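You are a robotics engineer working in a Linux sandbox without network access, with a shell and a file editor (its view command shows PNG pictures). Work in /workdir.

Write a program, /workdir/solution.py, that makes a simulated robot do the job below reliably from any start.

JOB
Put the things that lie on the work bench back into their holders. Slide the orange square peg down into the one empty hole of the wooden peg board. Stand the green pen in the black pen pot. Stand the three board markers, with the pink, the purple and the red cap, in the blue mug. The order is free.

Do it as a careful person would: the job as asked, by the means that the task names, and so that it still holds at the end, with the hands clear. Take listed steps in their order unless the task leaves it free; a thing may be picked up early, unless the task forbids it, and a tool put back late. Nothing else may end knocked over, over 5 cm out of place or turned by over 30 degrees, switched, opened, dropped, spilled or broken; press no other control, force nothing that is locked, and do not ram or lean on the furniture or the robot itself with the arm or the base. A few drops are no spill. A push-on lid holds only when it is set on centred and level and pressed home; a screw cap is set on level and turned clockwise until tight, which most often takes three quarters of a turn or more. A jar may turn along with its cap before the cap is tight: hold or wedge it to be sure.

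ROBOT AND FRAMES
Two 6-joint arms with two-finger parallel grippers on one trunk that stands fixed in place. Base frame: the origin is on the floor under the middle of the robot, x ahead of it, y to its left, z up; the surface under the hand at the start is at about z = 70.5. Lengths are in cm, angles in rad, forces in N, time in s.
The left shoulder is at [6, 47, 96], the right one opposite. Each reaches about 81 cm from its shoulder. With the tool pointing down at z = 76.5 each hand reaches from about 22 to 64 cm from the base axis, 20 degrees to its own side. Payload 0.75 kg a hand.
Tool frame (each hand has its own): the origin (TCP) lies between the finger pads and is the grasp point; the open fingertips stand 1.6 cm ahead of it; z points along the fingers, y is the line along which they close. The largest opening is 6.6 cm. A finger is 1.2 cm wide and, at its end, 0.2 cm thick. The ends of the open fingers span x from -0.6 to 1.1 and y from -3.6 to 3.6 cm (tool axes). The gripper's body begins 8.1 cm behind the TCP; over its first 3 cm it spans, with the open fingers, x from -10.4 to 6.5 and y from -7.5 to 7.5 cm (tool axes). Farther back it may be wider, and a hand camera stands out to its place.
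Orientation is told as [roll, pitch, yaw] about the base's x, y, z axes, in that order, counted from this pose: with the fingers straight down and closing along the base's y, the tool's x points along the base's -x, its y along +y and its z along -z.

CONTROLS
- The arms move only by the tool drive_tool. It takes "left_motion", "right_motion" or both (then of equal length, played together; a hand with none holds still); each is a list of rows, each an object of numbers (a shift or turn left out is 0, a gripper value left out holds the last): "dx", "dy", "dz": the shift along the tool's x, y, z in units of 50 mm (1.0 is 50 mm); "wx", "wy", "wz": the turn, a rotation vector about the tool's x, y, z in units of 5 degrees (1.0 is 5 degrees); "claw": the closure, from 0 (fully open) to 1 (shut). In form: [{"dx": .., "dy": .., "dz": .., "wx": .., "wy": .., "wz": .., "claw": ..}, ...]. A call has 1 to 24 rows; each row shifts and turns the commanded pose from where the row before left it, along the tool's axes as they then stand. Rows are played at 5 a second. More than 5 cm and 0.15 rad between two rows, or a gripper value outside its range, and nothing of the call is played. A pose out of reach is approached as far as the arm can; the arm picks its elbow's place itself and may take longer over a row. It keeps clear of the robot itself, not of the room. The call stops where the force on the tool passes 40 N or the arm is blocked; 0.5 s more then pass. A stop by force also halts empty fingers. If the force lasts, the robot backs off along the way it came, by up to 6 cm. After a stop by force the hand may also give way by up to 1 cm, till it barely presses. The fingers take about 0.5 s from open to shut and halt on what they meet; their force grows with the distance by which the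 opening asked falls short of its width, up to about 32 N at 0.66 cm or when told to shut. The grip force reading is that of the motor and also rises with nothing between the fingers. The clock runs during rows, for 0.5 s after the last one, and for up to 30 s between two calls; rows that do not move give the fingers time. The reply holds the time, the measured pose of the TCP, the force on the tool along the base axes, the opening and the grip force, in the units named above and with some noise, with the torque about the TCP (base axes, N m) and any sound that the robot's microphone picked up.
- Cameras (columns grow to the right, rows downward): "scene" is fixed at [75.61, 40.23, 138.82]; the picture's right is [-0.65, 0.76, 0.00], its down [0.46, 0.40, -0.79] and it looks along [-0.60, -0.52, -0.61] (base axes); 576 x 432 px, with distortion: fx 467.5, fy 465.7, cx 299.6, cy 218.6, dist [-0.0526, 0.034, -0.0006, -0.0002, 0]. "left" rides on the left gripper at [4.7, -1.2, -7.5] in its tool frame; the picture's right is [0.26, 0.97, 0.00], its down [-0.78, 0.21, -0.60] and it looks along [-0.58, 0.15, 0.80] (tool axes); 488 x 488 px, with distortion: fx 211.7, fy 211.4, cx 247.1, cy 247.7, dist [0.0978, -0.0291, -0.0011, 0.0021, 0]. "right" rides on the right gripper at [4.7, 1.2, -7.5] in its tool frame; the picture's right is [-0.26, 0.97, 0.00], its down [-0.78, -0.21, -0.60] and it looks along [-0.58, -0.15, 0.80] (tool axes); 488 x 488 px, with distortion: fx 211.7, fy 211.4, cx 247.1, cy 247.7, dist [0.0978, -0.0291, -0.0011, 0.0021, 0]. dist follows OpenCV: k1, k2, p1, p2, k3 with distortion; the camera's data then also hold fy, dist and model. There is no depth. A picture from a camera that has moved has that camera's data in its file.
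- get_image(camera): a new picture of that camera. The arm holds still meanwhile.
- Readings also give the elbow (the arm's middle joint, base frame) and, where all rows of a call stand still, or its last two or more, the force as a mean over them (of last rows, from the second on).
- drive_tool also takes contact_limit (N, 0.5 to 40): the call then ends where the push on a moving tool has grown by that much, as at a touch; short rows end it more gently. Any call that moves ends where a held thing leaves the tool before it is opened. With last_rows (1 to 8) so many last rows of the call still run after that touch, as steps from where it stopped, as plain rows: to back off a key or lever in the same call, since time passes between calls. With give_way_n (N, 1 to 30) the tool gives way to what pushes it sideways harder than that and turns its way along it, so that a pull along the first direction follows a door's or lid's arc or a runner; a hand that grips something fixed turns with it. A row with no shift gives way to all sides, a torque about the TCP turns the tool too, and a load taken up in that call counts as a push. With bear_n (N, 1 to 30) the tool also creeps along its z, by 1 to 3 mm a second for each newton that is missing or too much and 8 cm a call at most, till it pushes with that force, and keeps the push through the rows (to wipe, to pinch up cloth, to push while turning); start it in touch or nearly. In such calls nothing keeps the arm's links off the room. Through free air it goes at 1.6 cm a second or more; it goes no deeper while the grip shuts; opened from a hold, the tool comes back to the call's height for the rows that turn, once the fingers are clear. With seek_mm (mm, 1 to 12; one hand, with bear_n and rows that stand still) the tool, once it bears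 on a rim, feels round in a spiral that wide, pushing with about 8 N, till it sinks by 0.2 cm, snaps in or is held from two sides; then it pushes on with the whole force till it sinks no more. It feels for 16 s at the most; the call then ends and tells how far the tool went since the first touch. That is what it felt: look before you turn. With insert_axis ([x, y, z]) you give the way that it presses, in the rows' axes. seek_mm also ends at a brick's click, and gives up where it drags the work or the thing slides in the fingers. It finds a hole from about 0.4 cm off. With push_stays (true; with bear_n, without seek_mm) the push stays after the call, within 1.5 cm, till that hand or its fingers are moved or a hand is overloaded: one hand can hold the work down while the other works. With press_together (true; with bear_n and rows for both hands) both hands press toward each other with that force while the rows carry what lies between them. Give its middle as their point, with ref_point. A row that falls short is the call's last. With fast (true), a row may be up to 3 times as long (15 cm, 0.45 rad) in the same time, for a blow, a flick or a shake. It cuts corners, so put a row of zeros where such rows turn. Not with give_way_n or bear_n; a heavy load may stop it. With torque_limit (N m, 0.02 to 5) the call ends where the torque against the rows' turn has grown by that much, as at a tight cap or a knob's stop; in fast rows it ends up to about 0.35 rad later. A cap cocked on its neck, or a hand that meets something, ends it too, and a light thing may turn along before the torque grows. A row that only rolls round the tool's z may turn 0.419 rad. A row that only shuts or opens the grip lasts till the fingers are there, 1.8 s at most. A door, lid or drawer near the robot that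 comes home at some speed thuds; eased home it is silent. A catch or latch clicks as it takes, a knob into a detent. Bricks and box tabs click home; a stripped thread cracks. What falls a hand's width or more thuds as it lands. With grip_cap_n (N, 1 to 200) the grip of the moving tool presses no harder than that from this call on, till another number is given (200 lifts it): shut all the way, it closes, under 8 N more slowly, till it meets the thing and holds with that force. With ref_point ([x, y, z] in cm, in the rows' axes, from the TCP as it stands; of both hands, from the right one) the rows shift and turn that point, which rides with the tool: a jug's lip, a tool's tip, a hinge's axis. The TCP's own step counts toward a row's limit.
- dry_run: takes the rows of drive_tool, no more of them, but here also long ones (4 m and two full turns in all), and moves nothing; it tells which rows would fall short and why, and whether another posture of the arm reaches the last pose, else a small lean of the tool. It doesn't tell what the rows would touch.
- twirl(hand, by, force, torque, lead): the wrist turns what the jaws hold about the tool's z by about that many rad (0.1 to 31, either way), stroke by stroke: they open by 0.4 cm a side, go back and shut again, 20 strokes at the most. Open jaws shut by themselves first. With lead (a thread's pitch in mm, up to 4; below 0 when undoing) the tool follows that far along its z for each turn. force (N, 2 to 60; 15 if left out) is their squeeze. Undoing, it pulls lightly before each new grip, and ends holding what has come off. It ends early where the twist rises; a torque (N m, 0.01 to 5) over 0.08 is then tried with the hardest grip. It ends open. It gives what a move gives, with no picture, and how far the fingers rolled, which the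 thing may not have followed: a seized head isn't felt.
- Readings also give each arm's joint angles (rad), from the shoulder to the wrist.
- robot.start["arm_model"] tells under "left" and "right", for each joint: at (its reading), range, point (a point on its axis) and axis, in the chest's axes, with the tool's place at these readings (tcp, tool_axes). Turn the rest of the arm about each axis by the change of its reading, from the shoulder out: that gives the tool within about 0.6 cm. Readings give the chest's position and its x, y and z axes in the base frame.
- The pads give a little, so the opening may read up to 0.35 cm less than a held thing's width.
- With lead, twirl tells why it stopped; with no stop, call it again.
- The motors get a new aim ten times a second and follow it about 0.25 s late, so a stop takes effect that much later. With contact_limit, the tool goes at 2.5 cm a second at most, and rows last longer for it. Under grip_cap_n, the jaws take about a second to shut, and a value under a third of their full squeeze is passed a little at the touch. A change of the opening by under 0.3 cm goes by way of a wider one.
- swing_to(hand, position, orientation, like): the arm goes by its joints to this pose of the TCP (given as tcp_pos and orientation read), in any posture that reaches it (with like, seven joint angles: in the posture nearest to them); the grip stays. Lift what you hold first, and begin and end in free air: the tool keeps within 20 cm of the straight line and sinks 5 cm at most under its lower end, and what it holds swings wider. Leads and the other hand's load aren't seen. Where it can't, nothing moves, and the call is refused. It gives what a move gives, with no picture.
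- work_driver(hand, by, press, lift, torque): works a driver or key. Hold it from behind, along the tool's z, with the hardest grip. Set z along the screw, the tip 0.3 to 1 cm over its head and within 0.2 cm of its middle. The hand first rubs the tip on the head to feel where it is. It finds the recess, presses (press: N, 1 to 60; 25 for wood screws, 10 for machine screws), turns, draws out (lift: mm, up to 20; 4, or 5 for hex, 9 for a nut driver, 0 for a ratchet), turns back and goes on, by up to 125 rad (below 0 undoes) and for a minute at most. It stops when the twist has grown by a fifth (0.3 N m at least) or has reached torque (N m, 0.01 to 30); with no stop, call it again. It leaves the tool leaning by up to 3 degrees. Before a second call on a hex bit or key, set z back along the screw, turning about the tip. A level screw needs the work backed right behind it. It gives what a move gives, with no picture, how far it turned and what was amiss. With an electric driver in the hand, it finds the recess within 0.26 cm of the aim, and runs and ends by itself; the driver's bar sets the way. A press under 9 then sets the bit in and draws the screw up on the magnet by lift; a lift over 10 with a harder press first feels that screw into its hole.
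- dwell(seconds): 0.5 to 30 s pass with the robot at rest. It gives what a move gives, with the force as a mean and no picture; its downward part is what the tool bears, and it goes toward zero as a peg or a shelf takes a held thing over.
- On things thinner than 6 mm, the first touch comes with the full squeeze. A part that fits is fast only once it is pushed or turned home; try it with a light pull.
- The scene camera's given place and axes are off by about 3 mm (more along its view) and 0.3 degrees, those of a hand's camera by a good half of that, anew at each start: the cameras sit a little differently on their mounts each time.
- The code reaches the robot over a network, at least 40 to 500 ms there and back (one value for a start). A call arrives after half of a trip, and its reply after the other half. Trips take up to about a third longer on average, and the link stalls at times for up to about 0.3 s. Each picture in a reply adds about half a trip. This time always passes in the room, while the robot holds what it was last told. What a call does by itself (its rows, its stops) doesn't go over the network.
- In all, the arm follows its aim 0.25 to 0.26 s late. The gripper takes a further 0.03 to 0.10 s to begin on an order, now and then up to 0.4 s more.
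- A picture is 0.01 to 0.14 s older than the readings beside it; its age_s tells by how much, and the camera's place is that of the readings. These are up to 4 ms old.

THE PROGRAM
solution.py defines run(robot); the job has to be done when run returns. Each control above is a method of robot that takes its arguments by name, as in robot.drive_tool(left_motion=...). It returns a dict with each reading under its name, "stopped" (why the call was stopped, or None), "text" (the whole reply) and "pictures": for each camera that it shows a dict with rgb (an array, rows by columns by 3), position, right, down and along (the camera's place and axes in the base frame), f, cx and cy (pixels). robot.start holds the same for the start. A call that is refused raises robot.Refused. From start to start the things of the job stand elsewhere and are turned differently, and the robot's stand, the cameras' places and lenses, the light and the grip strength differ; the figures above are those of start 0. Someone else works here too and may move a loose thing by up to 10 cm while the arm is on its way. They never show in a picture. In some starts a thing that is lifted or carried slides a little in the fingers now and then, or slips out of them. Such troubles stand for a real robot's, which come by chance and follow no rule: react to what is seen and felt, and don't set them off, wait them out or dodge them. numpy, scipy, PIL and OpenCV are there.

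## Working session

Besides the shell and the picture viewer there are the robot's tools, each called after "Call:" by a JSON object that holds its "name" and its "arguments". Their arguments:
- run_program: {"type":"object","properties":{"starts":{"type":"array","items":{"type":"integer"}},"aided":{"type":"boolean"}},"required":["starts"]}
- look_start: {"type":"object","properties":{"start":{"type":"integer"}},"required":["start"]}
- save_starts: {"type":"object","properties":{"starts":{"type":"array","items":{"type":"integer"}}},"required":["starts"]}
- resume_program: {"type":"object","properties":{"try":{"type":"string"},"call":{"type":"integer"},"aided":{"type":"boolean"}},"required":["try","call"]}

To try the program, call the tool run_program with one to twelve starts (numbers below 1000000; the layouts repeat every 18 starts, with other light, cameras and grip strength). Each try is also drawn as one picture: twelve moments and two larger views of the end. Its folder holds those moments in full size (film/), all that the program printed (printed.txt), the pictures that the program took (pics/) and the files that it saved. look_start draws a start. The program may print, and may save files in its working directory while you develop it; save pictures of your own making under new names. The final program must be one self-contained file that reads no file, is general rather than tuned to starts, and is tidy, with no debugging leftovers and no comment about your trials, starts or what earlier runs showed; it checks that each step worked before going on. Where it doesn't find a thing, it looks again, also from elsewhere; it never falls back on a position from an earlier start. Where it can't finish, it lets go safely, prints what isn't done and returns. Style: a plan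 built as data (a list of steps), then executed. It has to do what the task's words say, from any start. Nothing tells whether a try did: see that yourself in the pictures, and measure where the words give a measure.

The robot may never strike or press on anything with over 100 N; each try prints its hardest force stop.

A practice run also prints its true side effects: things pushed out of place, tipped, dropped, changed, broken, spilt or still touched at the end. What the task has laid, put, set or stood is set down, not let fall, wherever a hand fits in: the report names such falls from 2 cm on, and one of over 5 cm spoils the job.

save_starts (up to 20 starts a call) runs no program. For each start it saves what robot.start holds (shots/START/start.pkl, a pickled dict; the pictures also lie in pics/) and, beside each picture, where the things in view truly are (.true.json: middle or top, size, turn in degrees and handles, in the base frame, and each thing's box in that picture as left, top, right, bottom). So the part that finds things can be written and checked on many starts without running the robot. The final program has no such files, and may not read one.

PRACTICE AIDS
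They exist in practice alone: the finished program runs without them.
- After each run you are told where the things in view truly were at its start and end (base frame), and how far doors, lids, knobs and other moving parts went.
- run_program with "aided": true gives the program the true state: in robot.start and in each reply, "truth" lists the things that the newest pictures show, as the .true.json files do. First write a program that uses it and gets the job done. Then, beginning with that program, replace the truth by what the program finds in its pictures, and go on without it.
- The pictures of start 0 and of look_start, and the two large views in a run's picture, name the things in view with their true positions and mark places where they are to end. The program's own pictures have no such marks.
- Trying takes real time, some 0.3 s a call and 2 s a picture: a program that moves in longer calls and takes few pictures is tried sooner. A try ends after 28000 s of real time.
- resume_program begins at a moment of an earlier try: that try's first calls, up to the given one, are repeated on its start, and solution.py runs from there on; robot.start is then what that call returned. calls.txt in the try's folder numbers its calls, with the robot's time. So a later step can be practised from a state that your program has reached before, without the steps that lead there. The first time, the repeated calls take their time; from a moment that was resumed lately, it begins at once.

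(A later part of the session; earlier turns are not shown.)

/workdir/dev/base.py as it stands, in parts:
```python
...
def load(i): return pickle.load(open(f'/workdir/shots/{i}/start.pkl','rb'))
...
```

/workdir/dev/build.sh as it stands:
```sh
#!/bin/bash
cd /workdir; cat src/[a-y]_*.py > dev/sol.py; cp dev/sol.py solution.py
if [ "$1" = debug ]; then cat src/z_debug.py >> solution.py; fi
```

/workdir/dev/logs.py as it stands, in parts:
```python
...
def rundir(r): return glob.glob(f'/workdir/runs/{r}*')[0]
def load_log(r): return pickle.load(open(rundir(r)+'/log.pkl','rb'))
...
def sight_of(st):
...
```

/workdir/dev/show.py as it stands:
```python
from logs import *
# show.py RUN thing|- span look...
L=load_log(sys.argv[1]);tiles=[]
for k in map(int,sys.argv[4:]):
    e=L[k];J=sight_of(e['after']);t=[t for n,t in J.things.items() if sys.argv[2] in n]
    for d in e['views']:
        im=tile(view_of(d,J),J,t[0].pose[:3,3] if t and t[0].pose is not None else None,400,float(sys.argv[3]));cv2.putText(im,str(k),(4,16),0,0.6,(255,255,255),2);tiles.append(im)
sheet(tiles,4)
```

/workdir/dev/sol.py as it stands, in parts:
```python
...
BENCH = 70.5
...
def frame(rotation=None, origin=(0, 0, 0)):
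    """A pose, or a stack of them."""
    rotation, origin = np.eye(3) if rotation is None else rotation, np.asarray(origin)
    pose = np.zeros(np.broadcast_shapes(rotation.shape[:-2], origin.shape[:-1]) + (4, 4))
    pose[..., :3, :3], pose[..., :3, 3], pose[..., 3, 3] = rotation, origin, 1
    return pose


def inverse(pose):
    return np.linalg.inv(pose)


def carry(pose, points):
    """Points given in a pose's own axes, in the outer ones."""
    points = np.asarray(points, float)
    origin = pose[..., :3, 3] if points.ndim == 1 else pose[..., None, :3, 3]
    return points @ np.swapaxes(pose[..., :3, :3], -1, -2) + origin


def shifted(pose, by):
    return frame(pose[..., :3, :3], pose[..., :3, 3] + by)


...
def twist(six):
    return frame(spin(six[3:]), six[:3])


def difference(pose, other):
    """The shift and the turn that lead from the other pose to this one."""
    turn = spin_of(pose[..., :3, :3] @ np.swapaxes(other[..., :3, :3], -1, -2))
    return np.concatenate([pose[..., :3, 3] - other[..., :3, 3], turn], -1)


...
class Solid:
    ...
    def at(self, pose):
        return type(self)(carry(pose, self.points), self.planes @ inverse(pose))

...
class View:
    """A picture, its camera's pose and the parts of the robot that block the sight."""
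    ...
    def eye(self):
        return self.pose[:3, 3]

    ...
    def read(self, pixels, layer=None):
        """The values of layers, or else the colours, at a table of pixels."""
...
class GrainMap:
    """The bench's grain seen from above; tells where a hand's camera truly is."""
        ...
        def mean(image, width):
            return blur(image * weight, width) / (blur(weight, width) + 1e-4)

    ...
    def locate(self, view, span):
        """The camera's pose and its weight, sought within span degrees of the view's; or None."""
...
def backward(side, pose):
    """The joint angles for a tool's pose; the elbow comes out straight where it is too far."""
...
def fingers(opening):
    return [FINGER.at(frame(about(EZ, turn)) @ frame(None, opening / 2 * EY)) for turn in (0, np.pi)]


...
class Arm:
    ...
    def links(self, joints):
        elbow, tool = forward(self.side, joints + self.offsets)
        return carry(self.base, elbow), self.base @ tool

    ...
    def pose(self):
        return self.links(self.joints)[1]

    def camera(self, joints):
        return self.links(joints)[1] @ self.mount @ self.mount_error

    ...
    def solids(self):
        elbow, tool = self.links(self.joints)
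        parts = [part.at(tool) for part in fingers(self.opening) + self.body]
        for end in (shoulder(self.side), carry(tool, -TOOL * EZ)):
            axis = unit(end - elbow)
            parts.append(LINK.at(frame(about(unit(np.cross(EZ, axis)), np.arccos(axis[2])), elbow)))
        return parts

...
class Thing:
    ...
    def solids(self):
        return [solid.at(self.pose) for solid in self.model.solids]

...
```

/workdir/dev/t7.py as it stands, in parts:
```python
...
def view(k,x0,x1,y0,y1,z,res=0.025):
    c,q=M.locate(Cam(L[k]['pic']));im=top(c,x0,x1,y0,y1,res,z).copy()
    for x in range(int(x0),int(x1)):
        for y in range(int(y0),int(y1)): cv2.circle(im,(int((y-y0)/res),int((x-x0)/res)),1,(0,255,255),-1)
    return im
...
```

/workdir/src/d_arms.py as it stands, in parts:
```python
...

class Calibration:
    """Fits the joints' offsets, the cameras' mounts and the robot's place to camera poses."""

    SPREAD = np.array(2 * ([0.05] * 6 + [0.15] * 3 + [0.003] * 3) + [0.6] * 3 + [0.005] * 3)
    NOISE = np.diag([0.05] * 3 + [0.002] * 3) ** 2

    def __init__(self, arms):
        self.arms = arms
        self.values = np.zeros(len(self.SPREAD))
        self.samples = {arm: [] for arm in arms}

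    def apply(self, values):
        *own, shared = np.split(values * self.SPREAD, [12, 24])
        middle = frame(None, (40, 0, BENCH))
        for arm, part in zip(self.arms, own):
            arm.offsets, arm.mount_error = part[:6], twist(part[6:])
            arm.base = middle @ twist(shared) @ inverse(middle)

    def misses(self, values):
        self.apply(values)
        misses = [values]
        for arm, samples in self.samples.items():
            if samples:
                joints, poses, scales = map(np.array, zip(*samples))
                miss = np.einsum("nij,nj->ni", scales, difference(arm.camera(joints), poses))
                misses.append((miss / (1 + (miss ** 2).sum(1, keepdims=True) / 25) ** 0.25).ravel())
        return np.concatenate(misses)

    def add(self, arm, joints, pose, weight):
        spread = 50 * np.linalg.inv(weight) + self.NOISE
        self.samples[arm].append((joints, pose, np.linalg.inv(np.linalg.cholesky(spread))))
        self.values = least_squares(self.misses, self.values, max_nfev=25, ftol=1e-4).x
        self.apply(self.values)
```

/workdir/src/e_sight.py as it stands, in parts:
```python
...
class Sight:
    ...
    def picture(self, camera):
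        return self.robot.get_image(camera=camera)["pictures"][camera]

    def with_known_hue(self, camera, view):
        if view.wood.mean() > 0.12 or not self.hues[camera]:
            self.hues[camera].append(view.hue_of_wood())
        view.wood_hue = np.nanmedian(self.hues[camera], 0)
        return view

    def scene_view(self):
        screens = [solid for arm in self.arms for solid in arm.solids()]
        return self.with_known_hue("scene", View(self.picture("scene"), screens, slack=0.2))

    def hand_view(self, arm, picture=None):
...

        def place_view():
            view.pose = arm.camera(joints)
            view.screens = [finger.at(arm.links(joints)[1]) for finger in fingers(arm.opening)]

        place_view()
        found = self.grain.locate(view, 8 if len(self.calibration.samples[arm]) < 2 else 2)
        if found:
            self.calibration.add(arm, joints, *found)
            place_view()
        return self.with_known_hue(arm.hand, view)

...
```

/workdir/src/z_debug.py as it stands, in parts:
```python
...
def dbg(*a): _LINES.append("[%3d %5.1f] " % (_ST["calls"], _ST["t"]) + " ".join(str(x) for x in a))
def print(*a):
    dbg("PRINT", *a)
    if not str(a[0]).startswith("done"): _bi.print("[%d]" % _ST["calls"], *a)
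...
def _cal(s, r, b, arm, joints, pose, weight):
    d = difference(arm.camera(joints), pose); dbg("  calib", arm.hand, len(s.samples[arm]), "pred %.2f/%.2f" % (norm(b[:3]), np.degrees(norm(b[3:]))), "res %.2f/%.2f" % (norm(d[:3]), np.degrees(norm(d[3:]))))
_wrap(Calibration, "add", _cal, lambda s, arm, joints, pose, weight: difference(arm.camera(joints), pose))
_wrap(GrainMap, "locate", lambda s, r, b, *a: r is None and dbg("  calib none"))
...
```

```bash
cd /workdir; cd dev; (python replay.py 008_start0 > r0.txt &  python replay.py 008_start14 > r14.txt; wait); sed -n '1,6p;19,50p' r0.txt | sed 's/ | /|/g' | cut -c1-175
```

```text
 0 1 4.0s boar 0.85 enan|mug 0.99* e0.5|pot 0.87* e0.4|peg 0.85* e0.5|pen 0.91* e0.8|pink 0.90* e0.8|purp 0.86* e0.5|red 0.90* e0.5
 1 2 10.5s boar 0.87 e0.5|mug 0.91 e0.5|pot 0.85 e0.4|peg 0.74* e0.4|pen 0.96 e0.9|pink 0.90 e0.6|purp 0.91 e0.5|red 0.93 e0.5
 2 2 4.5s boar 0.88 e0.6|mug 1.00 e0.4|pot 0.89 e0.5|peg 0.82* e0.4|pen 0.96 e0.6|pink 0.99 e0.6|purp 0.89 e0.5|red 0.92 e0.5
 3 1 0.9s boar 0.89 e0.6|mug 1.00 e0.5|pot 0.87 e0.4|peg 0.86 e0.4|pen 0.94 e0.5|pink 0.96 e0.8|purp 0.85* e0.5|red 0.89 e0.5
 4 2 5.9s boar 0.82 e0.8|mug 0.94 e0.5|pot 0.88 e0.4|peg 0.79* e0.6|pen 0.94 e0.5|pink 0.89 e0.5|purp 0.86 e0.5|red 0.81* e0.7
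 5 2 1.3s boar 0.96 e0.5|mug? 0.57* e0.5|pot 0.87 e0.4|pegH 0.97 e1.0|pen 0.94 e0.5|pink 0.94 e0.8|purp 0.92 e0.5|red 0.92 e0.5
18 1 0.6s boar 0.86 enan|mug 1.00 e0.5|pot 0.87 e0.4|peg 0.92 e2.1|pen 0.95 e0.5|pink 0.90 e0.8|purp 0.87 e0.5|red 0.89 e0.5
19 2 4.5s boar 0.81* e0.6|mug 0.95 e0.4|pot 0.87 e0.4|peg 0.96 e2.0|pen 0.94 e0.5|pink 0.77* e0.5|purp 0.83 e0.7|red 0.73* e0.7
20 2 1.9s boar 0.84 e0.6|mug 0.98 e0.4|pot 0.88 e0.4|peg 0.97 e1.9|pen 0.94 e0.5|pinkH 0.70* e0.1|purp 0.92 e0.5|red 0.94 e0.5
21 2 2.1s boar 0.87 e0.6|mug 0.95 e0.5|pot 0.87 e0.4|peg 0.91 e1.8|pen 0.94 e0.5|pinkH? 0.64* e0.1|purp 0.89 e0.6|red 0.89 e0.5
22 2 1.7s boar 0.86 e0.6|mug 0.92 e0.4|pot 0.88 e0.4|peg 0.98 e1.8|pen 0.97 e0.6|pinkS 0.70* e0.4|purp 0.91 e0.5|red 0.92 e0.5
23 1 1.2s boar 0.85 e0.6|mug 0.99 e0.5|pot 0.87 e0.4|peg 0.97 e1.8|pen 0.95 e0.6|pinkS? 0.56* e0.5|purp 0.87* e0.5|red 0.89 e0.5
24 2 2.8s boar 0.77* e0.5|mug 0.99 e0.5|pot 0.88 e0.4|peg 0.96 e0.6|pen 0.98 e0.7|pinkS? 0.57* e0.5|purp 0.92 e0.5|red 0.89 e0.5
25 2 3.0s boar 0.90 e0.6|mug 0.94 e0.5|pot 0.89 e0.3|peg 0.94 e0.7|pen 0.96 e0.7|pinkS 0.69* e0.3|purpH 0.77* e0.2|red 0.89 e0.5
26 2 3.7s boar 0.82 e0.3|mug 0.93 e0.1|pot 0.90 e0.6|peg 0.91 e0.5|pen 0.94 e0.6|pinkS? 0.62* e0.2|purpH 0.75* e0.2|red 0.92 e0.5
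27 2 2.5s boar 0.88 e0.6|mug 0.84 e0.4|pot 0.83 e0.4|peg 0.92 e0.6|pen 0.96 e0.6|pinkS 0.69* e0.2|purpS 0.67* e0.5|red 0.87 e0.5
28 1 1.3s boar 0.90 e0.6|mug 0.99 e0.5|pot 0.87 e0.4|peg 0.90 e0.7|pen 0.95 e0.5|pinkS? 0.60* e0.3|purpS 0.67* e0.9|red 0.90 e0.5
29 2 2.3s boar 0.86 e0.5|mug 0.94 e0.4|pot 0.86 e0.5|peg 0.99 e0.6|pen 0.93 e0.5|pinkS? 0.56* e0.3|purpS? 0.57* e0.9|red 0.90 e0.5
30 2 2.8s boar 0.91 e0.6|mug 0.99 e0.4|pot 0.85 e0.5|peg 0.90 e0.8|pen 0.94 e0.5|pinkS 0.68* e0.3|purpS 0.84* e0.4|redH 0.84 e0.3
31 2 2.1s boar 0.91 e0.6|mug 0.99 e0.5|pot 0.85 e0.5|peg 0.87 e0.8|pen 0.95 e0.5|pinkS 0.67* e0.7|purpS 0.66* e0.3|redH 0.87 e0.3
32 2 3.2s boar 0.91 e0.6|mug 0.92 e0.4|pot 0.87 e0.3|peg 0.86 e0.7|pen 0.95 e0.6|pinkS? 0.80* e0.6|purpS 0.70* e0.3|redH 0.82 e0.2
33 2 5.3s boar 0.91 e0.6|mug 0.97 e0.2|pot 0.78* e0.6|peg 0.92 e0.7|pen 0.86 e0.6|pinkS 0.74* e0.4|purpS 0.82* e0.5|redH 0.76* e0.2
34 2 3.4s boar 0.91 e0.6|mug 0.91 e0.4|pot 0.89 e0.3|peg 0.90 e0.7|pen 0.95 e0.6|pinkS 0.67* e0.2|purpS 0.76* e0.3|redS? 0.64* e1.7
35 1 1.4s boar 0.92 e0.6|mug 0.97 e0.4|pot 0.88 e0.4|peg 0.90 e0.6|pen 0.94 e0.5|pinkS? 0.58* e0.1|purpS 0.79* e0.3|redS 0.69* e1.7
36 2 2.2s boar 0.88 e0.6|mug 0.96 e0.5|pot 0.84 e0.3|peg 0.94 e0.6|pen 1.01 e0.6|pinkS 0.72* e0.2|purpS? 0.57* e0.3|redS 0.68* e1.6
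37 2 3.2s boar 0.88 e0.6|mug 0.96 e0.5|pot 0.89 e0.6|peg 0.90 e0.5|penH? 0.55* e0.6|pinkS 0.68* e0.3|purpS? 0.51* e0.4|redS 0.67* e1.6
38 2 2.9s boar 0.88 e0.6|mug 0.95 e0.5|pot 0.82 e0.7|peg 0.84 e0.6|penH? 0.61* e0.7|pinkS? 0.65* e0.4|purpS? 0.59* e0.3|redS 0.68* e1.7
39 2 2.8s boar 0.88 e0.6|mug 0.96 e0.5|pot 0.91 e0.6|peg 0.89 e0.6|penS 0.71* e0.5|pinkS? 0.65* e0.3|purpS? 0.57* e0.4|redS 0.67* e1.6
40 1 1.6s boar 0.87 enan|mug 0.96 e0.5|pot 0.88 e0.4|peg 0.88 e0.6|penS 0.90* e2.5|pinkS 0.67* e0.4|purpS? 0.66* e0.4|redS 0.67* e1.6
41 1 1.8s boar 0.87 enan|mug 0.97 e0.5|pot 0.88 e0.4|peg 0.88 e0.6|penS 0.80* e2.4|pinkS? 0.66* e0.4|purpS? 0.65* e0.4|redS 0.67* e1.6
42 2 4.1s boar? 0.85* e0.6|mug 0.86 e0.5|pot 0.84 e0.5|peg 0.93 e0.8|penS 0.89* e2.5|pinkS? 0.64* e0.8|purpS 0.71* e0.4|redS 0.67* e0.3
43 1 1.8s boar 0.85 e0.6|mug 0.95 e0.4|pot 0.88 e0.4|peg 0.90 e0.8|penS 0.80* e2.4|pinkS? 0.65* e0.5|purpS 0.70* e0.6|redS 0.85 e0.3
44 2 3.4s boar 0.92 e0.6|mug 0.89 e0.3|pot 0.88 e0.5|peg 0.98 e0.4|penS 0.87* e2.5|pinkS 0.67* e1.3|purpS 0.68* e0.8|redS 0.85 e0.3
45 2 3.3s boar 0.92 e0.6|mug 0.85 e0.3|pot 0.88 e0.4|pegH 0.95 e0.3|penS 0.79* e2.4|pinkS? 0.66* e1.3|purpS 0.69* e0.8|redS 0.83 e0.3
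46 2 3.9s boar 0.83 e0.6|mug 0.98 e0.4|pot 0.90 e0.5|pegH 0.85 e0.3|penS? 0.64* e2.4|pinkS 0.67* e1.4|purpS 0.67* e0.3|redS 0.79* e0.5
47 2 4.6s boar 0.92 e0.6|mug 0.87 e0.3|pot 0.88 e0.5|pegS 0.97 e0.6|penS 0.88* e2.5|pinkS 0.67* e1.4|purpS 0.67* e0.6|redS 0.79* e0.4
48 1 2.6s boar 0.80* enan|mug 0.98 e0.4|pot 0.88 e0.4|pegS 0.90 e0.6|penS 0.89* e2.5|pinkS? 0.65* e1.5|purpS 0.67* e0.3|redS 0.80* e0.5
```

```bash
cd /workdir && grep -v -e nudge -e calib -e REPLY -e aim runs/008_start14/log.txt | awk -F']' '{print}' | sed -n '/^\[19[0-9]\|^\[18[0-9]\|^\[2[0-9][0-9]/p' | cut -c1-200 | head -50; grep -h calib runs/008_start14/log.txt | cut -c13-60 | tr '\n' ';' | sed 's/calib//g; s/  */ /g'
```

```text
[180 460.8] look#36 2.2s red marker moved [ 0.24 -0.34 -0.35]
[181 460.8] look#37 1.3s 
[181 460.8] TAKE green pen left end-1 d4.9 a90 f+1 cost1.6 at[27.65 20.72 72.22] q[ 0.88  0.54  2.13 -0.06  0.49 -0.95]
[189 493.7] look#38 2.2s 
[195 509.3] RAISE the fingers missed the green pen
[195 509.3] PRINT trouble: the fingers missed the green pen
[197 512.1] look#39 1.8s green pen unseen
[200 524.3] look#40 1.7s green pen moved [ 2.28 -9.81  0.  ]
[200 524.3] TAKE green pen left end-1 d4.9 a90 f+1 cost1.1 at[29.8  10.95 72.22] q[ 0.99  0.71  1.73 -0.05  0.72 -0.87]
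[205 538.6] look#41 0.9s 
[211 554.2] RAISE the left arm stopped: stopped in row 10 (left hand): the held thing left the tool; the commanded pose is now the measured one
[211 554.2] PRINT trouble: the left arm stopped: stopped in row 10 (left hand): the held thing left the tool; the commanded pose is now the measured one
[215 565.6] look#42 1.3s green pen at [29.12  6.24 71.  ]
[216 565.6] look#43 1.6s 
[217 565.6] look#44 0.6s 
[218 565.6] look#45 1.2s 
[218 565.6] RAISE no hand can bring the orange peg to the peg board
[218 565.6] PRINT trouble: no hand can bring the orange peg to the peg board
[219 565.6] look#46 1.1s 
[220 565.6] look#47 1.6s 
[221 565.6] look#48 0.5s 
[221 565.6] RAISE no hand can bring the orange peg to the peg board
[221 565.6] PRINT trouble: no hand can bring the orange peg to the peg board
[222 565.6] look#49 1.3s 
[222 565.6] TAKE pink marker right end+1 d-5.3 a80 f+1 cost0.7 at[ 31.66 -21.05  72.3 ] q[ 0.85  0.56  2.11 -0.33  0.39  1.19]
[227 608.3] look#50 3.2s pink marker moved [0.23 0.5  0.  ]
[237 630.4] RAISE the right arm stopped: stopped in row 1 (right hand): the force on the tool passed its limit at 40 N (the readings are from after the stop); the commanded pose is now the measured on
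[237 630.4] PRINT trouble: the right arm stopped: stopped in row 1 (right hand): the force on the tool passed its limit at 40 N (the readings are from after the stop); the commanded pose is now the me
[239 633.2] look#51 1.4s pink marker moved [-0.3 -0.5  0. ]
[239 633.2] TAKE pink marker right end+1 d-5.3 a80 f+1 cost0.7 at[ 31.59 -21.01  72.3 ] q[ 0.85  0.56  2.1  -0.33  0.4   1.2 ]
[244 644.4] look#52 1.4s 
[256 669.8] took width 1.52
[260 680.2] look#53 3.9s peg board moved [-0.52 -0.18  0.  ]; red marker unseen; HOLD pink marker d[-0.15  0.08 -0.25] [-0.1 -0.7  0.2]
[273 707.8] look#54 0.9s peg board moved [0.49 0.25 0.  ]; HOLD pink marker d[0.07 0.03 0.13] [-0.   1.4 -0.2]
[273 707.8] LET GO foot [ 52.34 -26.47  72.04] width 1.52
[278 719.2] look#55 2.1s 
[279 719.2] look#56 1.7s 
[279 719.2] TAKE green pen left end-1 d4.9 a90 f+1 cost1.1 at[30.33 11.03 72.22] q[ 0.97  0.72  1.72 -0.05  0.73 -0.87]
[287 751.1] look#57 2.9s red marker moved [-1.06  0.65  0.01]
[293 768.5] took width 0.91
[297 777.4] look#58 2.3s green pen unseen; HOLD green pen d[0. 0. 0.] [0. 0. 0.]
 right 1 pred 0.96/1.15 res 0.03/0.03; right 2 pred 0.50/0.42 res 0.14/0.10; right 3 pred 0.28/0.24 res 0.11/0.22; right 4 pred 0.29/0.13 res 0.12/0.05; left 1 pred 0.67/4.02 res 0.04/0.06; left 2 pred 0.47/0.55 res 0.10/0.17; left 3 pred 0.33/0.16 res 0.15/0.13; left 4 pred 0.27/0.41 res 0.10/0.08; none; right 5 pred 0.46/0.42 res 0.17/0.20; right 6 pred 0.38/0.50 res 0.27/0.50; right 7 pred 0.15/0.54 res 0.09/0.48; none; right 8 pred 0.33/0.49 res 0.18/0.18; right 9 pred 0.14/0.52 res 0.12/0.39; none; right 10 pred 0.42/0.13 res 0.41/0.11; right 11 pred 0.48/0.49 res 0.37/0.41; right 12 pred 0.40/0.22 res 0.35/0.15; left 5 pred 0.30/0.14 res 0.16/0.12; left 6 pred 0.22/0.38 res 0.14/0.44; right 13 pred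 0.41/0.26 res 0.32/0.21; right 14 pred 0.31/0.17 res 0.25/0.14; none; right 15 pred 0.33/0.13 res 0.31/0.09; right 16 pred 0.27/0.39 res 0.26/0.35; left 7 pred 0.15/0.35 res 0.12/0.37; none; left 8 pred 0.35/0.29 res 0.33/0.20; none; left 9 pred 0.10/0.09 res 0.08/0.08; left 10 pred 0.13/0.48 res 0.15/0.42; left 11 pred 0.15/0.13 res 0.13/0.11;
```

```bash
cd /workdir && awk '/^\[22[7-9]|^\[23[0-8]|^\[24[4-9]|^\[25[0-6]/' runs/008_start14/log.txt | cut -c1-130; ls runs/008_start14/pics | head -12; ls runs/008_start14/pics | wc -l; cat runs/008_start14/pics/$(ls runs/008_start14/pics | grep right.*json | head -2 | tail -1)
```

```text
[227 608.3] look#50 3.2s pink marker moved [0.23 0.5  0.  ]
[229 616.8]     nudge mm [-2.2 -1.5 -1.3] -> [ 0.4 -0.1 -0.7]
[231 621.1]     nudge mm [1.7 0.7 0.1] -> [ 0.4  1.7 -0.1]
[232 622.7]     nudge mm [ 0.4  1.7 -0.1] -> [-1.2 -0.4 -1. ]
[233 624.5]     nudge mm [-1.2 -0.4  4. ] -> [-1.2 -0.1  3.3]
[234 626.0]     nudge mm [-1.2 -0.1  3.3] -> [-1.2 -0.   3.2]
[235 627.7]     nudge mm [-1.2 -0.   3.2] -> [-1.1  0.   3.2]
[237 630.4] REPLY drive_tool ["right joints allow a turn about the tool's z of: [1.92, -4.189]", 'stops so far: 15, the hardest at
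[237 630.4] RAISE the right arm stopped: stopped in row 1 (right hand): the force on the tool passed its limit at 40 N (the readin
[237 630.4] PRINT trouble: the right arm stopped: stopped in row 1 (right hand): the force on the tool passed its limit at 40 N (t
[244 644.4] look#52 1.4s 
[246 651.3]     nudge mm [ 2.5  0.3 -0.9] -> [ 1.5  2.  -1. ]
[247 653.0]     nudge mm [ 1.5  2.  -1. ] -> [0.8 1.7 0.4]
[248 654.6]     nudge mm [0.8 1.7 0.4] -> [-0.3 -0.9  0.1]
[250 658.8]     nudge mm [ 2.   0.2 -1.5] -> [ 0.7 -0.3  0.2]
[251 660.6]     nudge mm [ 0.7 -0.3  5.2] -> [ 1.  -1.1  2.9]
[252 662.2]     nudge mm [ 1.  -1.1  2.9] -> [ 1.  -0.8  2.9]
[253 663.8]     nudge mm [ 1.  -0.8  2.9] -> [ 1.2 -0.4  3.1]
[256 669.8] took width 1.52
[256 669.8] aim right end+1 d-5.2 a80 f+1 cost0.9 at[ 51.43 -24.95  84.21] q[ 0.83  1.08  1.13 -1.26  1.72 -0.88]
000_left.json
000_left.png
000_right.json
000_right.png
000_scene.json
000_scene.png
003_scene.json
003_scene.png
007_right.json
007_right.png
011_right.json
011_right.png
216
{"position": [35.45, -20.38, 102.01], "right": [-0.8681, -0.4963, 0.0108], "down": [-0.3932, 0.7006, 0.5954], "along": [-0.303, 0.5126, -0.8033], "f": 211.7, "cx": 247.1, "cy": 247.7, "fy": 211.4, "dist": [0.0978, -0.0291, -0.0011, 0.0021, 0], "model": "radial", "age_s": 0.042}
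```

```bash
cd /workdir/dev && cat > cal1.py <<'EOF'
from logs import *
import json,os
from PIL import Image
def pic(f):
    d=json.load(open(f[:-4]+'.json'));d['rgb']=np.array(Image.open(f).convert('RGB'));return d
def gather(run):
    d=rundir(run)+'/pics/';L=load_log(run);J=sight_of(L[0]['before']);S=J.sight
    fs=sorted(glob.glob(d+'*.png'));sc=pic([f for f in fs if 'scene' in f][1])
    scr=[s for a in J.arms for s in a.solids()];G=GrainMap(View(sc,scr,0.2))
    J=sight_of(L[-1]['after']);out=[]
    for f in fs:
        if 'scene' in f: continue
        a=J.arms['right' in f];p=pic(f);v=View(p);q=backward(a.side,v.pose@inverse(a.mount));v.pose=a.camera(q)
        v.screens=[x.at(a.links(q)[1]) for o in (6.6,3.1) for x in fingers(o)]
        r=G.locate(v,2)
        if r: out.append(dict(arm='right' in f,q=q,pose=r[0],weight=r[1],pic=p,screens=v.screens,name=os.path.basename(f)))
    return dict(scene=sc,scr=scr,samples=out,state=L[-1]['after'],truth=[e['truth'] for e in L if e['truth']][:3])
if __name__=='__main__':
    for run in sys.argv[1:]:
        D=gather(run);pickle.dump(D,open('cal_%s.pkl'%run,'wb'));J=sight_of(D['state']);print(run)
        for s in D['samples']:
            a=J.arms[s['arm']];c=a.camera(s['q']);d=difference(s['pose'],c);sd=np.sqrt(np.diag(50*np.linalg.inv(s['weight'])))
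            tcp=a.links(s['q'])[1][:3,3];e=carry(s['pose']@inverse(c),tcp)-tcp
            print(' ',s['name'][:5],tcp.round(0),'d',(d[:3]*10).round(1),np.degrees(d[3:]).round(2),'sd',(sd[:3]*10).round(1),'tcp',(e*10).round(1))
EOF
(python cal1.py 008_start14 008_start2 007 > c1.txt & python cal1.py 008_start0 008_start9 > c2.txt; wait); head -75 c1.txt | sed 's/  */ /g' | head -42; sed 's/  */ /g' c2.txt | head -26
```

```text
008_start14
 000_l [34. 8. 99.] d [1.2 1.4 1.5] [-0.04 0.14 -0.12] sd [2.4 3.3 1.6] tcp [1. 1.2 1.4]
 000_r [ 30. -18. 112.] d [ 1.1 -0.7 5.1] [-0.06 0.21 0. ] sd [2.7 4.1 2. ] tcp [ 0.8 -0.8 4.9]
 007_r [ 32. -17. 95.] d [-2.8 1.4 1.6] [-0.25 -0.3 0.09] sd [2.5 2. 1.1] tcp [-2.5 1. 1.3]
 011_r [ 35. -23. 95.] d [-0.3 -2.2 1.4] [-0.05 -0.07 -0. ] sd [2. 2.4 1.2] tcp [-0.2 -2.3 1.4]
 014_r [43. -8. 97.] d [-0.3 0.2 0.5] [ 0.05 -0.03 0.09] sd [1.6 2. 0.7] tcp [-0.2 0.3 0.5]
 022_l [32. 16. 95.] d [1.1 1.3 1.2] [-0.19 0.26 -0.01] sd [2.1 1.9 1.1] tcp [0.8 1. 1.5]
 026_l [35. 22. 95.] d [2.1 4.4 1.4] [-0.33 0.11 -0.06] sd [4. 6.3 1.4] tcp [1.9 3.9 1.2]
 029_l [43. 8. 97.] d [1.5 0.8 1.2] [-0.22 0.15 -0.06] sd [1.8 3. 1.4] tcp [1.2 0.5 1.1]
 056_r [57. -4. 86.] d [0.5 0.5 1. ] [0.17 0.1 0.13] sd [1.9 4.2 3.8] tcp [0.5 0.7 0.8]
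 062_r [56. -4. 81.] d [ 0.2 -0.9 -0.5] [ 0.29 -0.04 0.24] sd [2.2 4.8 3.8] tcp [ 0.3 -0.3 -0.5]
 132_r [30. -5. 78.] d [ 0.3 1.3 -0.3] [-0.13 0.49 -0.01] sd [0.7 2.2 1.4] tcp [-0.3 1.1 -0.7]
 161_r [ 55. -25. 94.] d [ 0.1 -1.9 -0.7] [ 0.16 -0.3 0.24] sd [12.7 7.6 3.4] tcp [ 0.2 -1.7 -0.4]
 199_r [ 53. -30. 100.] d [ 0.8 -4. 1.1] [ 0.15 -0.16 0.21] sd [11.9 4.3 7.4] tcp [ 0.7 -3.9 1.3]
 209_l [28. 20. 78.] d [ 0.9 1.2 -0.3] [-0.04 0.16 -0. ] sd [1.3 1.3 1. ] tcp [ 0.7 1.2 -0.3]
 225_l [30. 11. 78.] d [ 1.2 0.2 -0.7] [ 0.06 0.58 -0.03] sd [1.7 1.4 0.9] tcp [ 0.4 0.2 -0.7]
 247_r [ 32. -21. 78.] d [-0.4 -2.4 -0.7] [0.18 0.01 0. ] sd [0.5 2.7 1.5] tcp [-0.4 -2.2 -0.7]
 264_r [ 32. -21. 78.] d [-0.7 -2.1 -0.7] [0.14 0.01 0.04] sd [0.5 2.8 1.5] tcp [-0.7 -1.9 -0.7]
 281_r [ 51. -25. 99.] d [ 2.4 6. -3. ] [-0.98 0.06 -0.13] sd [23.6 17.7 11.9] tcp [ 2.3 4.9 -2.1]
 294_r [ 51. -25. 84.] d [ 0.7 -2.1 -1.6] [ 0.07 -0.12 -0. ] sd [ 2.2 6.6 10.6] tcp [ 0.9 -2. -1.6]
 299_r [ 51. -25. 100.] d [2.4 1.3 0.2] [-0.29 0.08 -0.15] sd [5.5 5.5 3.7] tcp [2.2 0.8 0.4]
 308_l [30. 11. 78.] d [ 0.7 0.5 -0.8] [-0.03 0.45 -0.02] sd [1.7 1.4 0.9] tcp [ 0.1 0.4 -0.8]
 333_l [47. 8. 94.] d [ 3.8 -4. 3.1] [0.15 0.52 0.51] sd [3.3 8.2 4. ] tcp [ 3.4 -3.2 2.4]
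 341_l [41. 9. 93.] d [ 0.8 -0.1 -0.3] [-0.09 0.06 -0. ] sd [2.9 3.7 1.4] tcp [ 0.7 -0.2 -0.3]
 346_l [41. -1. 90.] d [0.6 1.6 0.6] [-0.31 0.26 -0.16] sd [1.5 3.3 1.5] tcp [0.3 1.1 0.3]
 361_l [42. 8. 93.] d [ 1.1 -0.7 0.1] [-0.08 0.12 0.01] sd [1.9 2.5 1.1] tcp [ 1. -0.8 0. ]
008_start2
 000_l [ 45. 40. 107.] d [ 0.2 1.1 -0.7] [-0.08 -0.12 -0.02] sd [7. 4.8 2.3] tcp [ 0.4 0.9 -0.6]
 000_r [ 35. -5. 104.] d [-0.3 -0.1 0.2] [-0. -0.08 0.13] sd [2. 3.7 1.6] tcp [-0.2 -0. 0.2]
 007_r [ 33. -16. 95.] d [-2.2 -0. 0.6] [-0.12 -0.32 0.06] sd [2.9 2.6 1.3] tcp [-1.9 -0.2 0.4]
 011_r [ 36. -22. 95.] d [ 0.5 -1.9 0.7] [ 0.25 -0.24 0.11] sd [2.3 2.7 1.6] tcp [ 0.9 -1.5 0.7]
 014_r [44. -8. 97.] d [ 0.9 -2.9 -0.3] [0.31 0.01 0.17] sd [1.9 3.1 1.1] tcp [ 0.9 -2.4 -0.3]
 022_l [33. 15. 95.] d [-0.4 0. -0. ] [-0.02 0.06 0.01] sd [2.4 2.1 1.3] tcp [-0.5 -0. 0. ]
 026_l [36. 21. 95.] d [-0.7 1.5 0.1] [-0.25 -0.15 -0.08] sd [2.9 2.7 1.2] tcp [-0.5 1.1 -0. ]
 029_l [44. 8. 97.] d [-0.2 -0.4 -0.1] [-0.02 -0.02 -0.03] sd [2. 2. 0.7] tcp [-0.2 -0.4 -0.1]
 049_l [57. 17. 86.] d [-0.5 0.2 0.8] [ 0.31 -0.05 -0.02] sd [1.6 2.1 1.5] tcp [-0.5 0.5 0.4]
 084_l [58. 17. 86.] d [-0.2 1.8 -0.3] [-0.22 -0.03 0.04] sd [1.6 1.8 1.4] tcp [-0.1 1.6 0. ]
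 096_r [33. -0. 78.] d [-0.5 -2.4 -0.9] [ 0.07 -0.16 -0. ] sd [0.5 1.6 1. ] tcp [-0.3 -2.3 -0.8]
 119_r [ 50. -16. 84.] d [-1.4 -7.7 13.4] [-0.34 1.81 -0.38] sd [12.2 19.1 13.1] tcp [-2.8 -8.2 12.2]
 124_r [ 50. -15. 94.] d [ 6.5 -3.5 -0.5] [ 0.43 1.18 -0.07] sd [14.6 11. 5. ] tcp [ 5.4 -3. -0.4]
 134_l [30. 15. 79.] d [ 0.1 1.1 -0.2] [-0.1 -0.07 -0.05] sd [0.7 2.7 1.5] tcp [ 0.1 0.9 -0.1]
 146_l [ 46. -17. 99.] d [ 0.1 0.3 -0.1] [-0.1 0.12 -0.11] sd [3.8 4.8 3.5] tcp [-0.2 0.1 -0.1]
008_start0
 000_l [ 33. 9. 100.] d [-3.4 1. 1.3] [-0.06 -0.4 -0.04] sd [6.2 3.4 1.6] tcp [-2.8 0.8 1.6]
 000_r [ 33. -13. 103.] d [ 0.5 -2.5 4.1] [0.08 0.22 0.16] sd [2.7 3.5 1.7] tcp [ 0.3 -2.3 3.9]
 007_r [ 32. -17. 95.] d [-1.5 -2.5 1.7] [ 0.1 -0.16 0.11] sd [3.6 2.6 1.3] tcp [-1.4 -2.5 1.7]
 011_r [ 35. -23. 95.] d [ 0.3 -6. 2.8] [0.52 0.14 0.29] sd [2.6 3.7 1.6] tcp [ 0.3 -5.1 2.4]
 014_r [43. -9. 97.] d [ 2.8 -1.9 1.3] [0.24 0.31 0.12] sd [3. 2.5 1. ] tcp [ 2.3 -1.5 1.2]
 022_l [32. 16. 95.] d [0.4 1.9 0.4] [-0.24 0.23 0.05] sd [2.4 1.6 1.1] tcp [0.1 1.5 0.7]
 026_l [35. 21. 95.] d [2.2 5.7 1. ] [-0.55 0.22 0.07] sd [4.9 4.7 1.2] tcp [1.8 4.9 0.5]
 029_l [44. 8. 97.] d [0.6 2.2 0.8] [-0.31 0.1 -0.08] sd [2.8 4.1 1.7] tcp [0.4 1.7 0.7]
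 036_l [41. -6. 82.] d [-1.9 -1.8 -0.6] [ 0.25 -0.22 0.18] sd [1.6 3. 1.7] tcp [-1.6 -1.3 -0.5]
 050_l [52. 1. 86.] d [ 0.5 -0.4 -0.7] [-0.02 0.02 0. ] sd [1.7 3. 2.5] tcp [ 0.5 -0.4 -0.7]
 110_r [ 37. -17. 77.] d [ 1.5 4.2 -1.6] [-0.37 0.08 0.85] sd [1.2 3. 2.6] tcp [ 1.3 2.8 -1.6]
 125_r [ 31. -23. 95.] d [-0.6 -2.3 0.7] [-0.02 -0.11 0.11] sd [4.2 3.9 1. ] tcp [-0.4 -2.4 0.6]
 132_r [ 31. -23. 85.] d [-1.5 -4.3 -0. ] [ 0.08 -0.47 -0.09] sd [2.6 2.6 1.3] tcp [-0.8 -4.1 -0.3]
 137_r [ 30. -22. 95.] d [-0.7 -2.7 0.8] [-0.01 -0.08 0.05] sd [3.8 3.1 0.9] tcp [-0.6 -2.7 0.8]
 144_r [25. -0. 78.] d [-0.5 -3.2 -1.3] [ 0.86 0.21 -0.03] sd [1.1 2.7 1.7] tcp [-0.8 -2.1 -1.6]
 183_r [ 33. -24. 99.] d [-8.3 -1.8 0.5] [ 0.19 -1.35 -0.09] sd [7.6 2.7 5.1] tcp [-6.9 -1.6 0.5]
 191_r [33. -2. 78.] d [3.9 1.2 2.5] [0.45 1.59 0.11] sd [2.8 3.4 2.1] tcp [2. 1.8 0.8]
 237_r [29. 9. 78.] d [-0.1 2.1 -1.6] [ 0.01 -0.28 -0.05] sd [1.6 1. 1.7] tcp [ 0.2 2.1 -1.5]
 276_r [ 29. -26. 93.] d [-0.2 -5.4 -1.4] [0.05 0.11 0.03] sd [1.7 2.7 1.4] tcp [-0.4 -5.3 -1.5]
 285_l [51. 3. 86.] d [ 1.1 -0.4 -0.6] [-0.11 0.14 -0.13] sd [1.8 1.6 1.6] tcp [ 0.9 -0.4 -0.5]
 294_l [51. 1. 86.] d [ 1.6 -0.8 0.1] [ 0.05 0.15 -0.16] sd [1.6 1.5 1.5] tcp [ 1.3 -0.8 0. ]
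 301_l [51. 2. 81.] d [ 1.1 0. -1.5] [-0.18 0.13 -0.1 ] sd [1.6 1.5 1.5] tcp [ 0.9 -0. -1.2]
 316_l [51. 2. 86.] d [ 1.4 -0.2 -0.5] [-0.11 0.11 -0.11] sd [1.7 1.5 1.6] tcp [ 1.2 -0.2 -0.3]
008_start9
 000_l [33. 11. 99.] d [ 0.3 -1.1 -0.5] [ 0.11 -0.06 -0.04] sd [1.7 2.4 1.8] tcp [ 0.4 -1. -0.4]
```

```bash
cd /workdir && python - <<'EOF'
def sub(path, old, new, count=1):
    s=open(path).read()
    assert old in s, (path, old[:60])
    open(path,'w').write(s.replace(old,new,count))
d='src/d_arms.py'
s=open(d).read()
i=s.index('class Calibration:')
s=s[:i]+'''class Calibration:
    """Fits joint offsets, camera mounts, the robot's place and the grain map's scale to the
    camera poses that were measured on that map."""

    SPREAD = np.array(2 * ([0.05] * 6 + [0.15] * 3 + [0.003] * 3) + [0.6] * 3 + [0.005] * 3 + [0.012])
    NOISE = np.diag([0.05] * 3 + [0.002] * 3) ** 2
    MIDDLE = np.array([40, 0, BENCH])

    def __init__(self, arms):
        self.arms, self.scale = arms, 1.0
        self.values = np.zeros(len(self.SPREAD))
        self.samples = {arm: [] for arm in arms}

    def apply(self, values):
        *own, shared, (excess,) = np.split(values * self.SPREAD, [12, 24, 30])
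        self.scale = 1 + excess
        for arm, part in zip(self.arms, own):
            arm.offsets, arm.mount_error = part[:6], twist(part[6:])
            arm.base = frame(None, self.MIDDLE) @ twist(shared) @ frame(None, -self.MIDDLE)

    def onto_map(self, pose):
        return shifted(pose, (pose[..., :3, 3] - self.MIDDLE) * (self.scale - 1))

    def off_map(self, pose):
        return shifted(pose, (pose[..., :3, 3] - self.MIDDLE) * (1 / self.scale - 1))

    def misses(self, values):
        self.apply(values)
        misses = [values]
        for arm, samples in self.samples.items():
            if samples:
                joints, poses, scales = map(np.array, zip(*samples))
                miss = difference(self.onto_map(arm.camera(joints)), poses)
                miss = np.einsum("nij,nj->ni", scales, miss)
                misses.append((miss / (1 + (miss ** 2).sum(1, keepdims=True) / 25) ** 0.25).ravel())
        return np.concatenate(misses)

    def add(self, arm, joints, pose, weight):
        spread = 50 * np.linalg.inv(weight) + self.NOISE
        self.samples[arm].append((joints, pose, np.linalg.inv(np.linalg.cholesky(spread))))
        self.values = least_squares(self.misses, self.values, max_nfev=25, ftol=1e-4).x
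        self.apply(self.values)


'''
open(d,'w').write(s)
e='src/e_sight.py'
sub(e,'''        return self.with_known_hue("scene", View(self.picture("scene"), screens, slack=0.2))
''','''        view = View(self.picture("scene"), screens, slack=0.2)
        view.pose = self.calibration.off_map(view.pose)
        return self.with_known_hue("scene", view)
''')
sub(e,'''        def place_view():
            view.pose = arm.camera(joints)
            view.screens = [finger.at(arm.links(joints)[1]) for finger in fingers(arm.opening)]

        place_view()
        found = self.grain.locate(view, 8 if len(self.calibration.samples[arm]) < 2 else 2)
        if found:
            self.calibration.add(arm, joints, *found)
            place_view()
''','''        def place_view(pose):
            tool = pose @ inverse(arm.mount @ arm.mount_error)
            view.pose, view.screens = pose, [finger.at(tool) for finger in fingers(arm.opening)]

        place_view(self.calibration.onto_map(arm.camera(joints)))
        found = self.grain.locate(view, 8 if len(self.calibration.samples[arm]) < 2 else 2)
        if found:
            self.calibration.add(arm, joints, *found)
        place_view(arm.camera(joints))
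''')
z='src/z_debug.py'
sub(z,'d = difference(arm.camera(joints), pose); dbg("  calib", arm.hand, len(s.samples[arm]),','d = difference(s.onto_map(arm.camera(joints)), pose); dbg("  calib", arm.hand, len(s.samples[arm]), "s%.3f" % s.scale,')
sub(z,'pose, weight: difference(arm.camera(joints), pose))','pose, weight: difference(s.onto_map(arm.camera(joints)), pose))')
EOF
dev/build.sh; cd dev; cat > cal2.py <<'EOF'
from logs import *
for f in sorted(glob.glob('cal_*.pkl')):
    D=pickle.load(open(f,'rb'))
    for sp in (1e-5,0.012):
        J=sight_of(D['state']);C=Calibration(J.arms);C.SPREAD=C.SPREAD.copy();C.SPREAD[-1]=sp;C.apply(C.values);hist=[];low=[]
        for s in D['samples']:
            a=J.arms[s['arm']];C.add(a,s['q'],s['pose'],s['weight']);hist.append(C.scale)
            if a.links(s['q'])[1][2,3]<83: low.append((a,s['q'],a.links(s['q'])[1][2,3]))
        m=C.misses(C.values);n=len(C.values)
        if sp<1e-3: low0=low;chi0=(m[n:]**2).mean()
    print(f,'chi %.2f -> %.2f'%(chi0,(m[n:]**2).mean()),'scale',np.array(hist)[[3,7,8,9,-1]].round(4)*100-100,'prior',(m[:n]**2).mean().round(2))
    print('   z online - final (mm): no scale',np.array([z0-a.links(q)[1][2,3] for (a,q,z),(_,_,z0) in zip(low,low0)])*10,'scale',np.array([z-a.links(q)[1][2,3] for a,q,z in low])*10)
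    print('   base',difference(J.arms[0].base,np.eye(4))[2:5]*[1,57,57],'mount',J.arms[0].mount_error[:3,3],J.arms[1].mount_error[:3,3])
EOF
python cal2.py
```

```text
cal_007.pkl chi 0.16 -> 0.12 scale [-0.07  0.64  0.53  0.56  0.39] prior 0.37
   z online - final (mm): no scale [0.18 1.   1.06 1.   0.95 1.14] scale [-1.14 -0.67 -0.41 -0.5  -0.24  0.  ]
   base [-0.05 -0.19 -0.03] mount [0.11 0.06 0.31] [0.01 0.05 0.07]
cal_008_start0.pkl chi 0.82 -> 0.29 scale [1.21 1.44 1.33 1.24 1.67] prior 0.51
   z online - final (mm): no scale [6.16 2.75 2.16 2.55 2.17 4.21] scale [ 1.93  0.27 -0.74 -0.29 -0.29  0.03]
   base [ 0.13 -0.15  0.24] mount [ 0.09 -0.01 -0.28] [-0.04  0.06  0.06]
cal_008_start14.pkl chi 0.58 -> 0.16 scale [1.25 1.47 1.39 1.35 1.31] prior 0.38
   z online - final (mm): no scale [3.99 3.76 3.09 2.91 2.63 2.48 2.42] scale [-0.93 -1.6  -0.48 -0.64 -0.45 -0.51 -0.6 ]
   base [-0.08 -0.26  0.31] mount [-0.13 -0.05  0.1 ] [ 0.03 -0.08  0.07]
cal_008_start2.pkl chi 0.38 -> 0.35 scale [-0.3   0.5   0.31  0.23  0.33] prior 0.33
   z online - final (mm): no scale [0.88 0.72 1.39 0.38 1.12] scale [ 0.09 -0.02  0.31 -0.15  0.15]
   base [-0.03 -0.07  0.02] mount [-0.07 -0.04 -0.01] [ 0.    0.04 -0.  ]
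cal_008_start9.pkl chi 0.27 -> 0.16 scale [-0.1  -0.88 -0.75 -0.7  -0.66] prior 0.48
   z online - final (mm): no scale [-1.77 -2.14 -2.14 -2.07 -1.85 -1.88 -1.87 -2.3 ] scale [ 0.21 -0.34 -0.25 -0.14 -0.06 -0.14  0.09  0.  ]
   base [ 0.1  -0.01 -0.05] mount [ 0.01  0.04 -0.28] [-0.08  0.12  0.15]
```

```bash
cd /workdir/dev && python show.py 008_start0 pen\ x 22 37 >/dev/null 2>&1; python show.py 008_start0 "green" 24 37 38 39 42 && cp a.png b.png && python show.py 008_start0 mug 26 20 21 29 34
```

```text
(no output)
```

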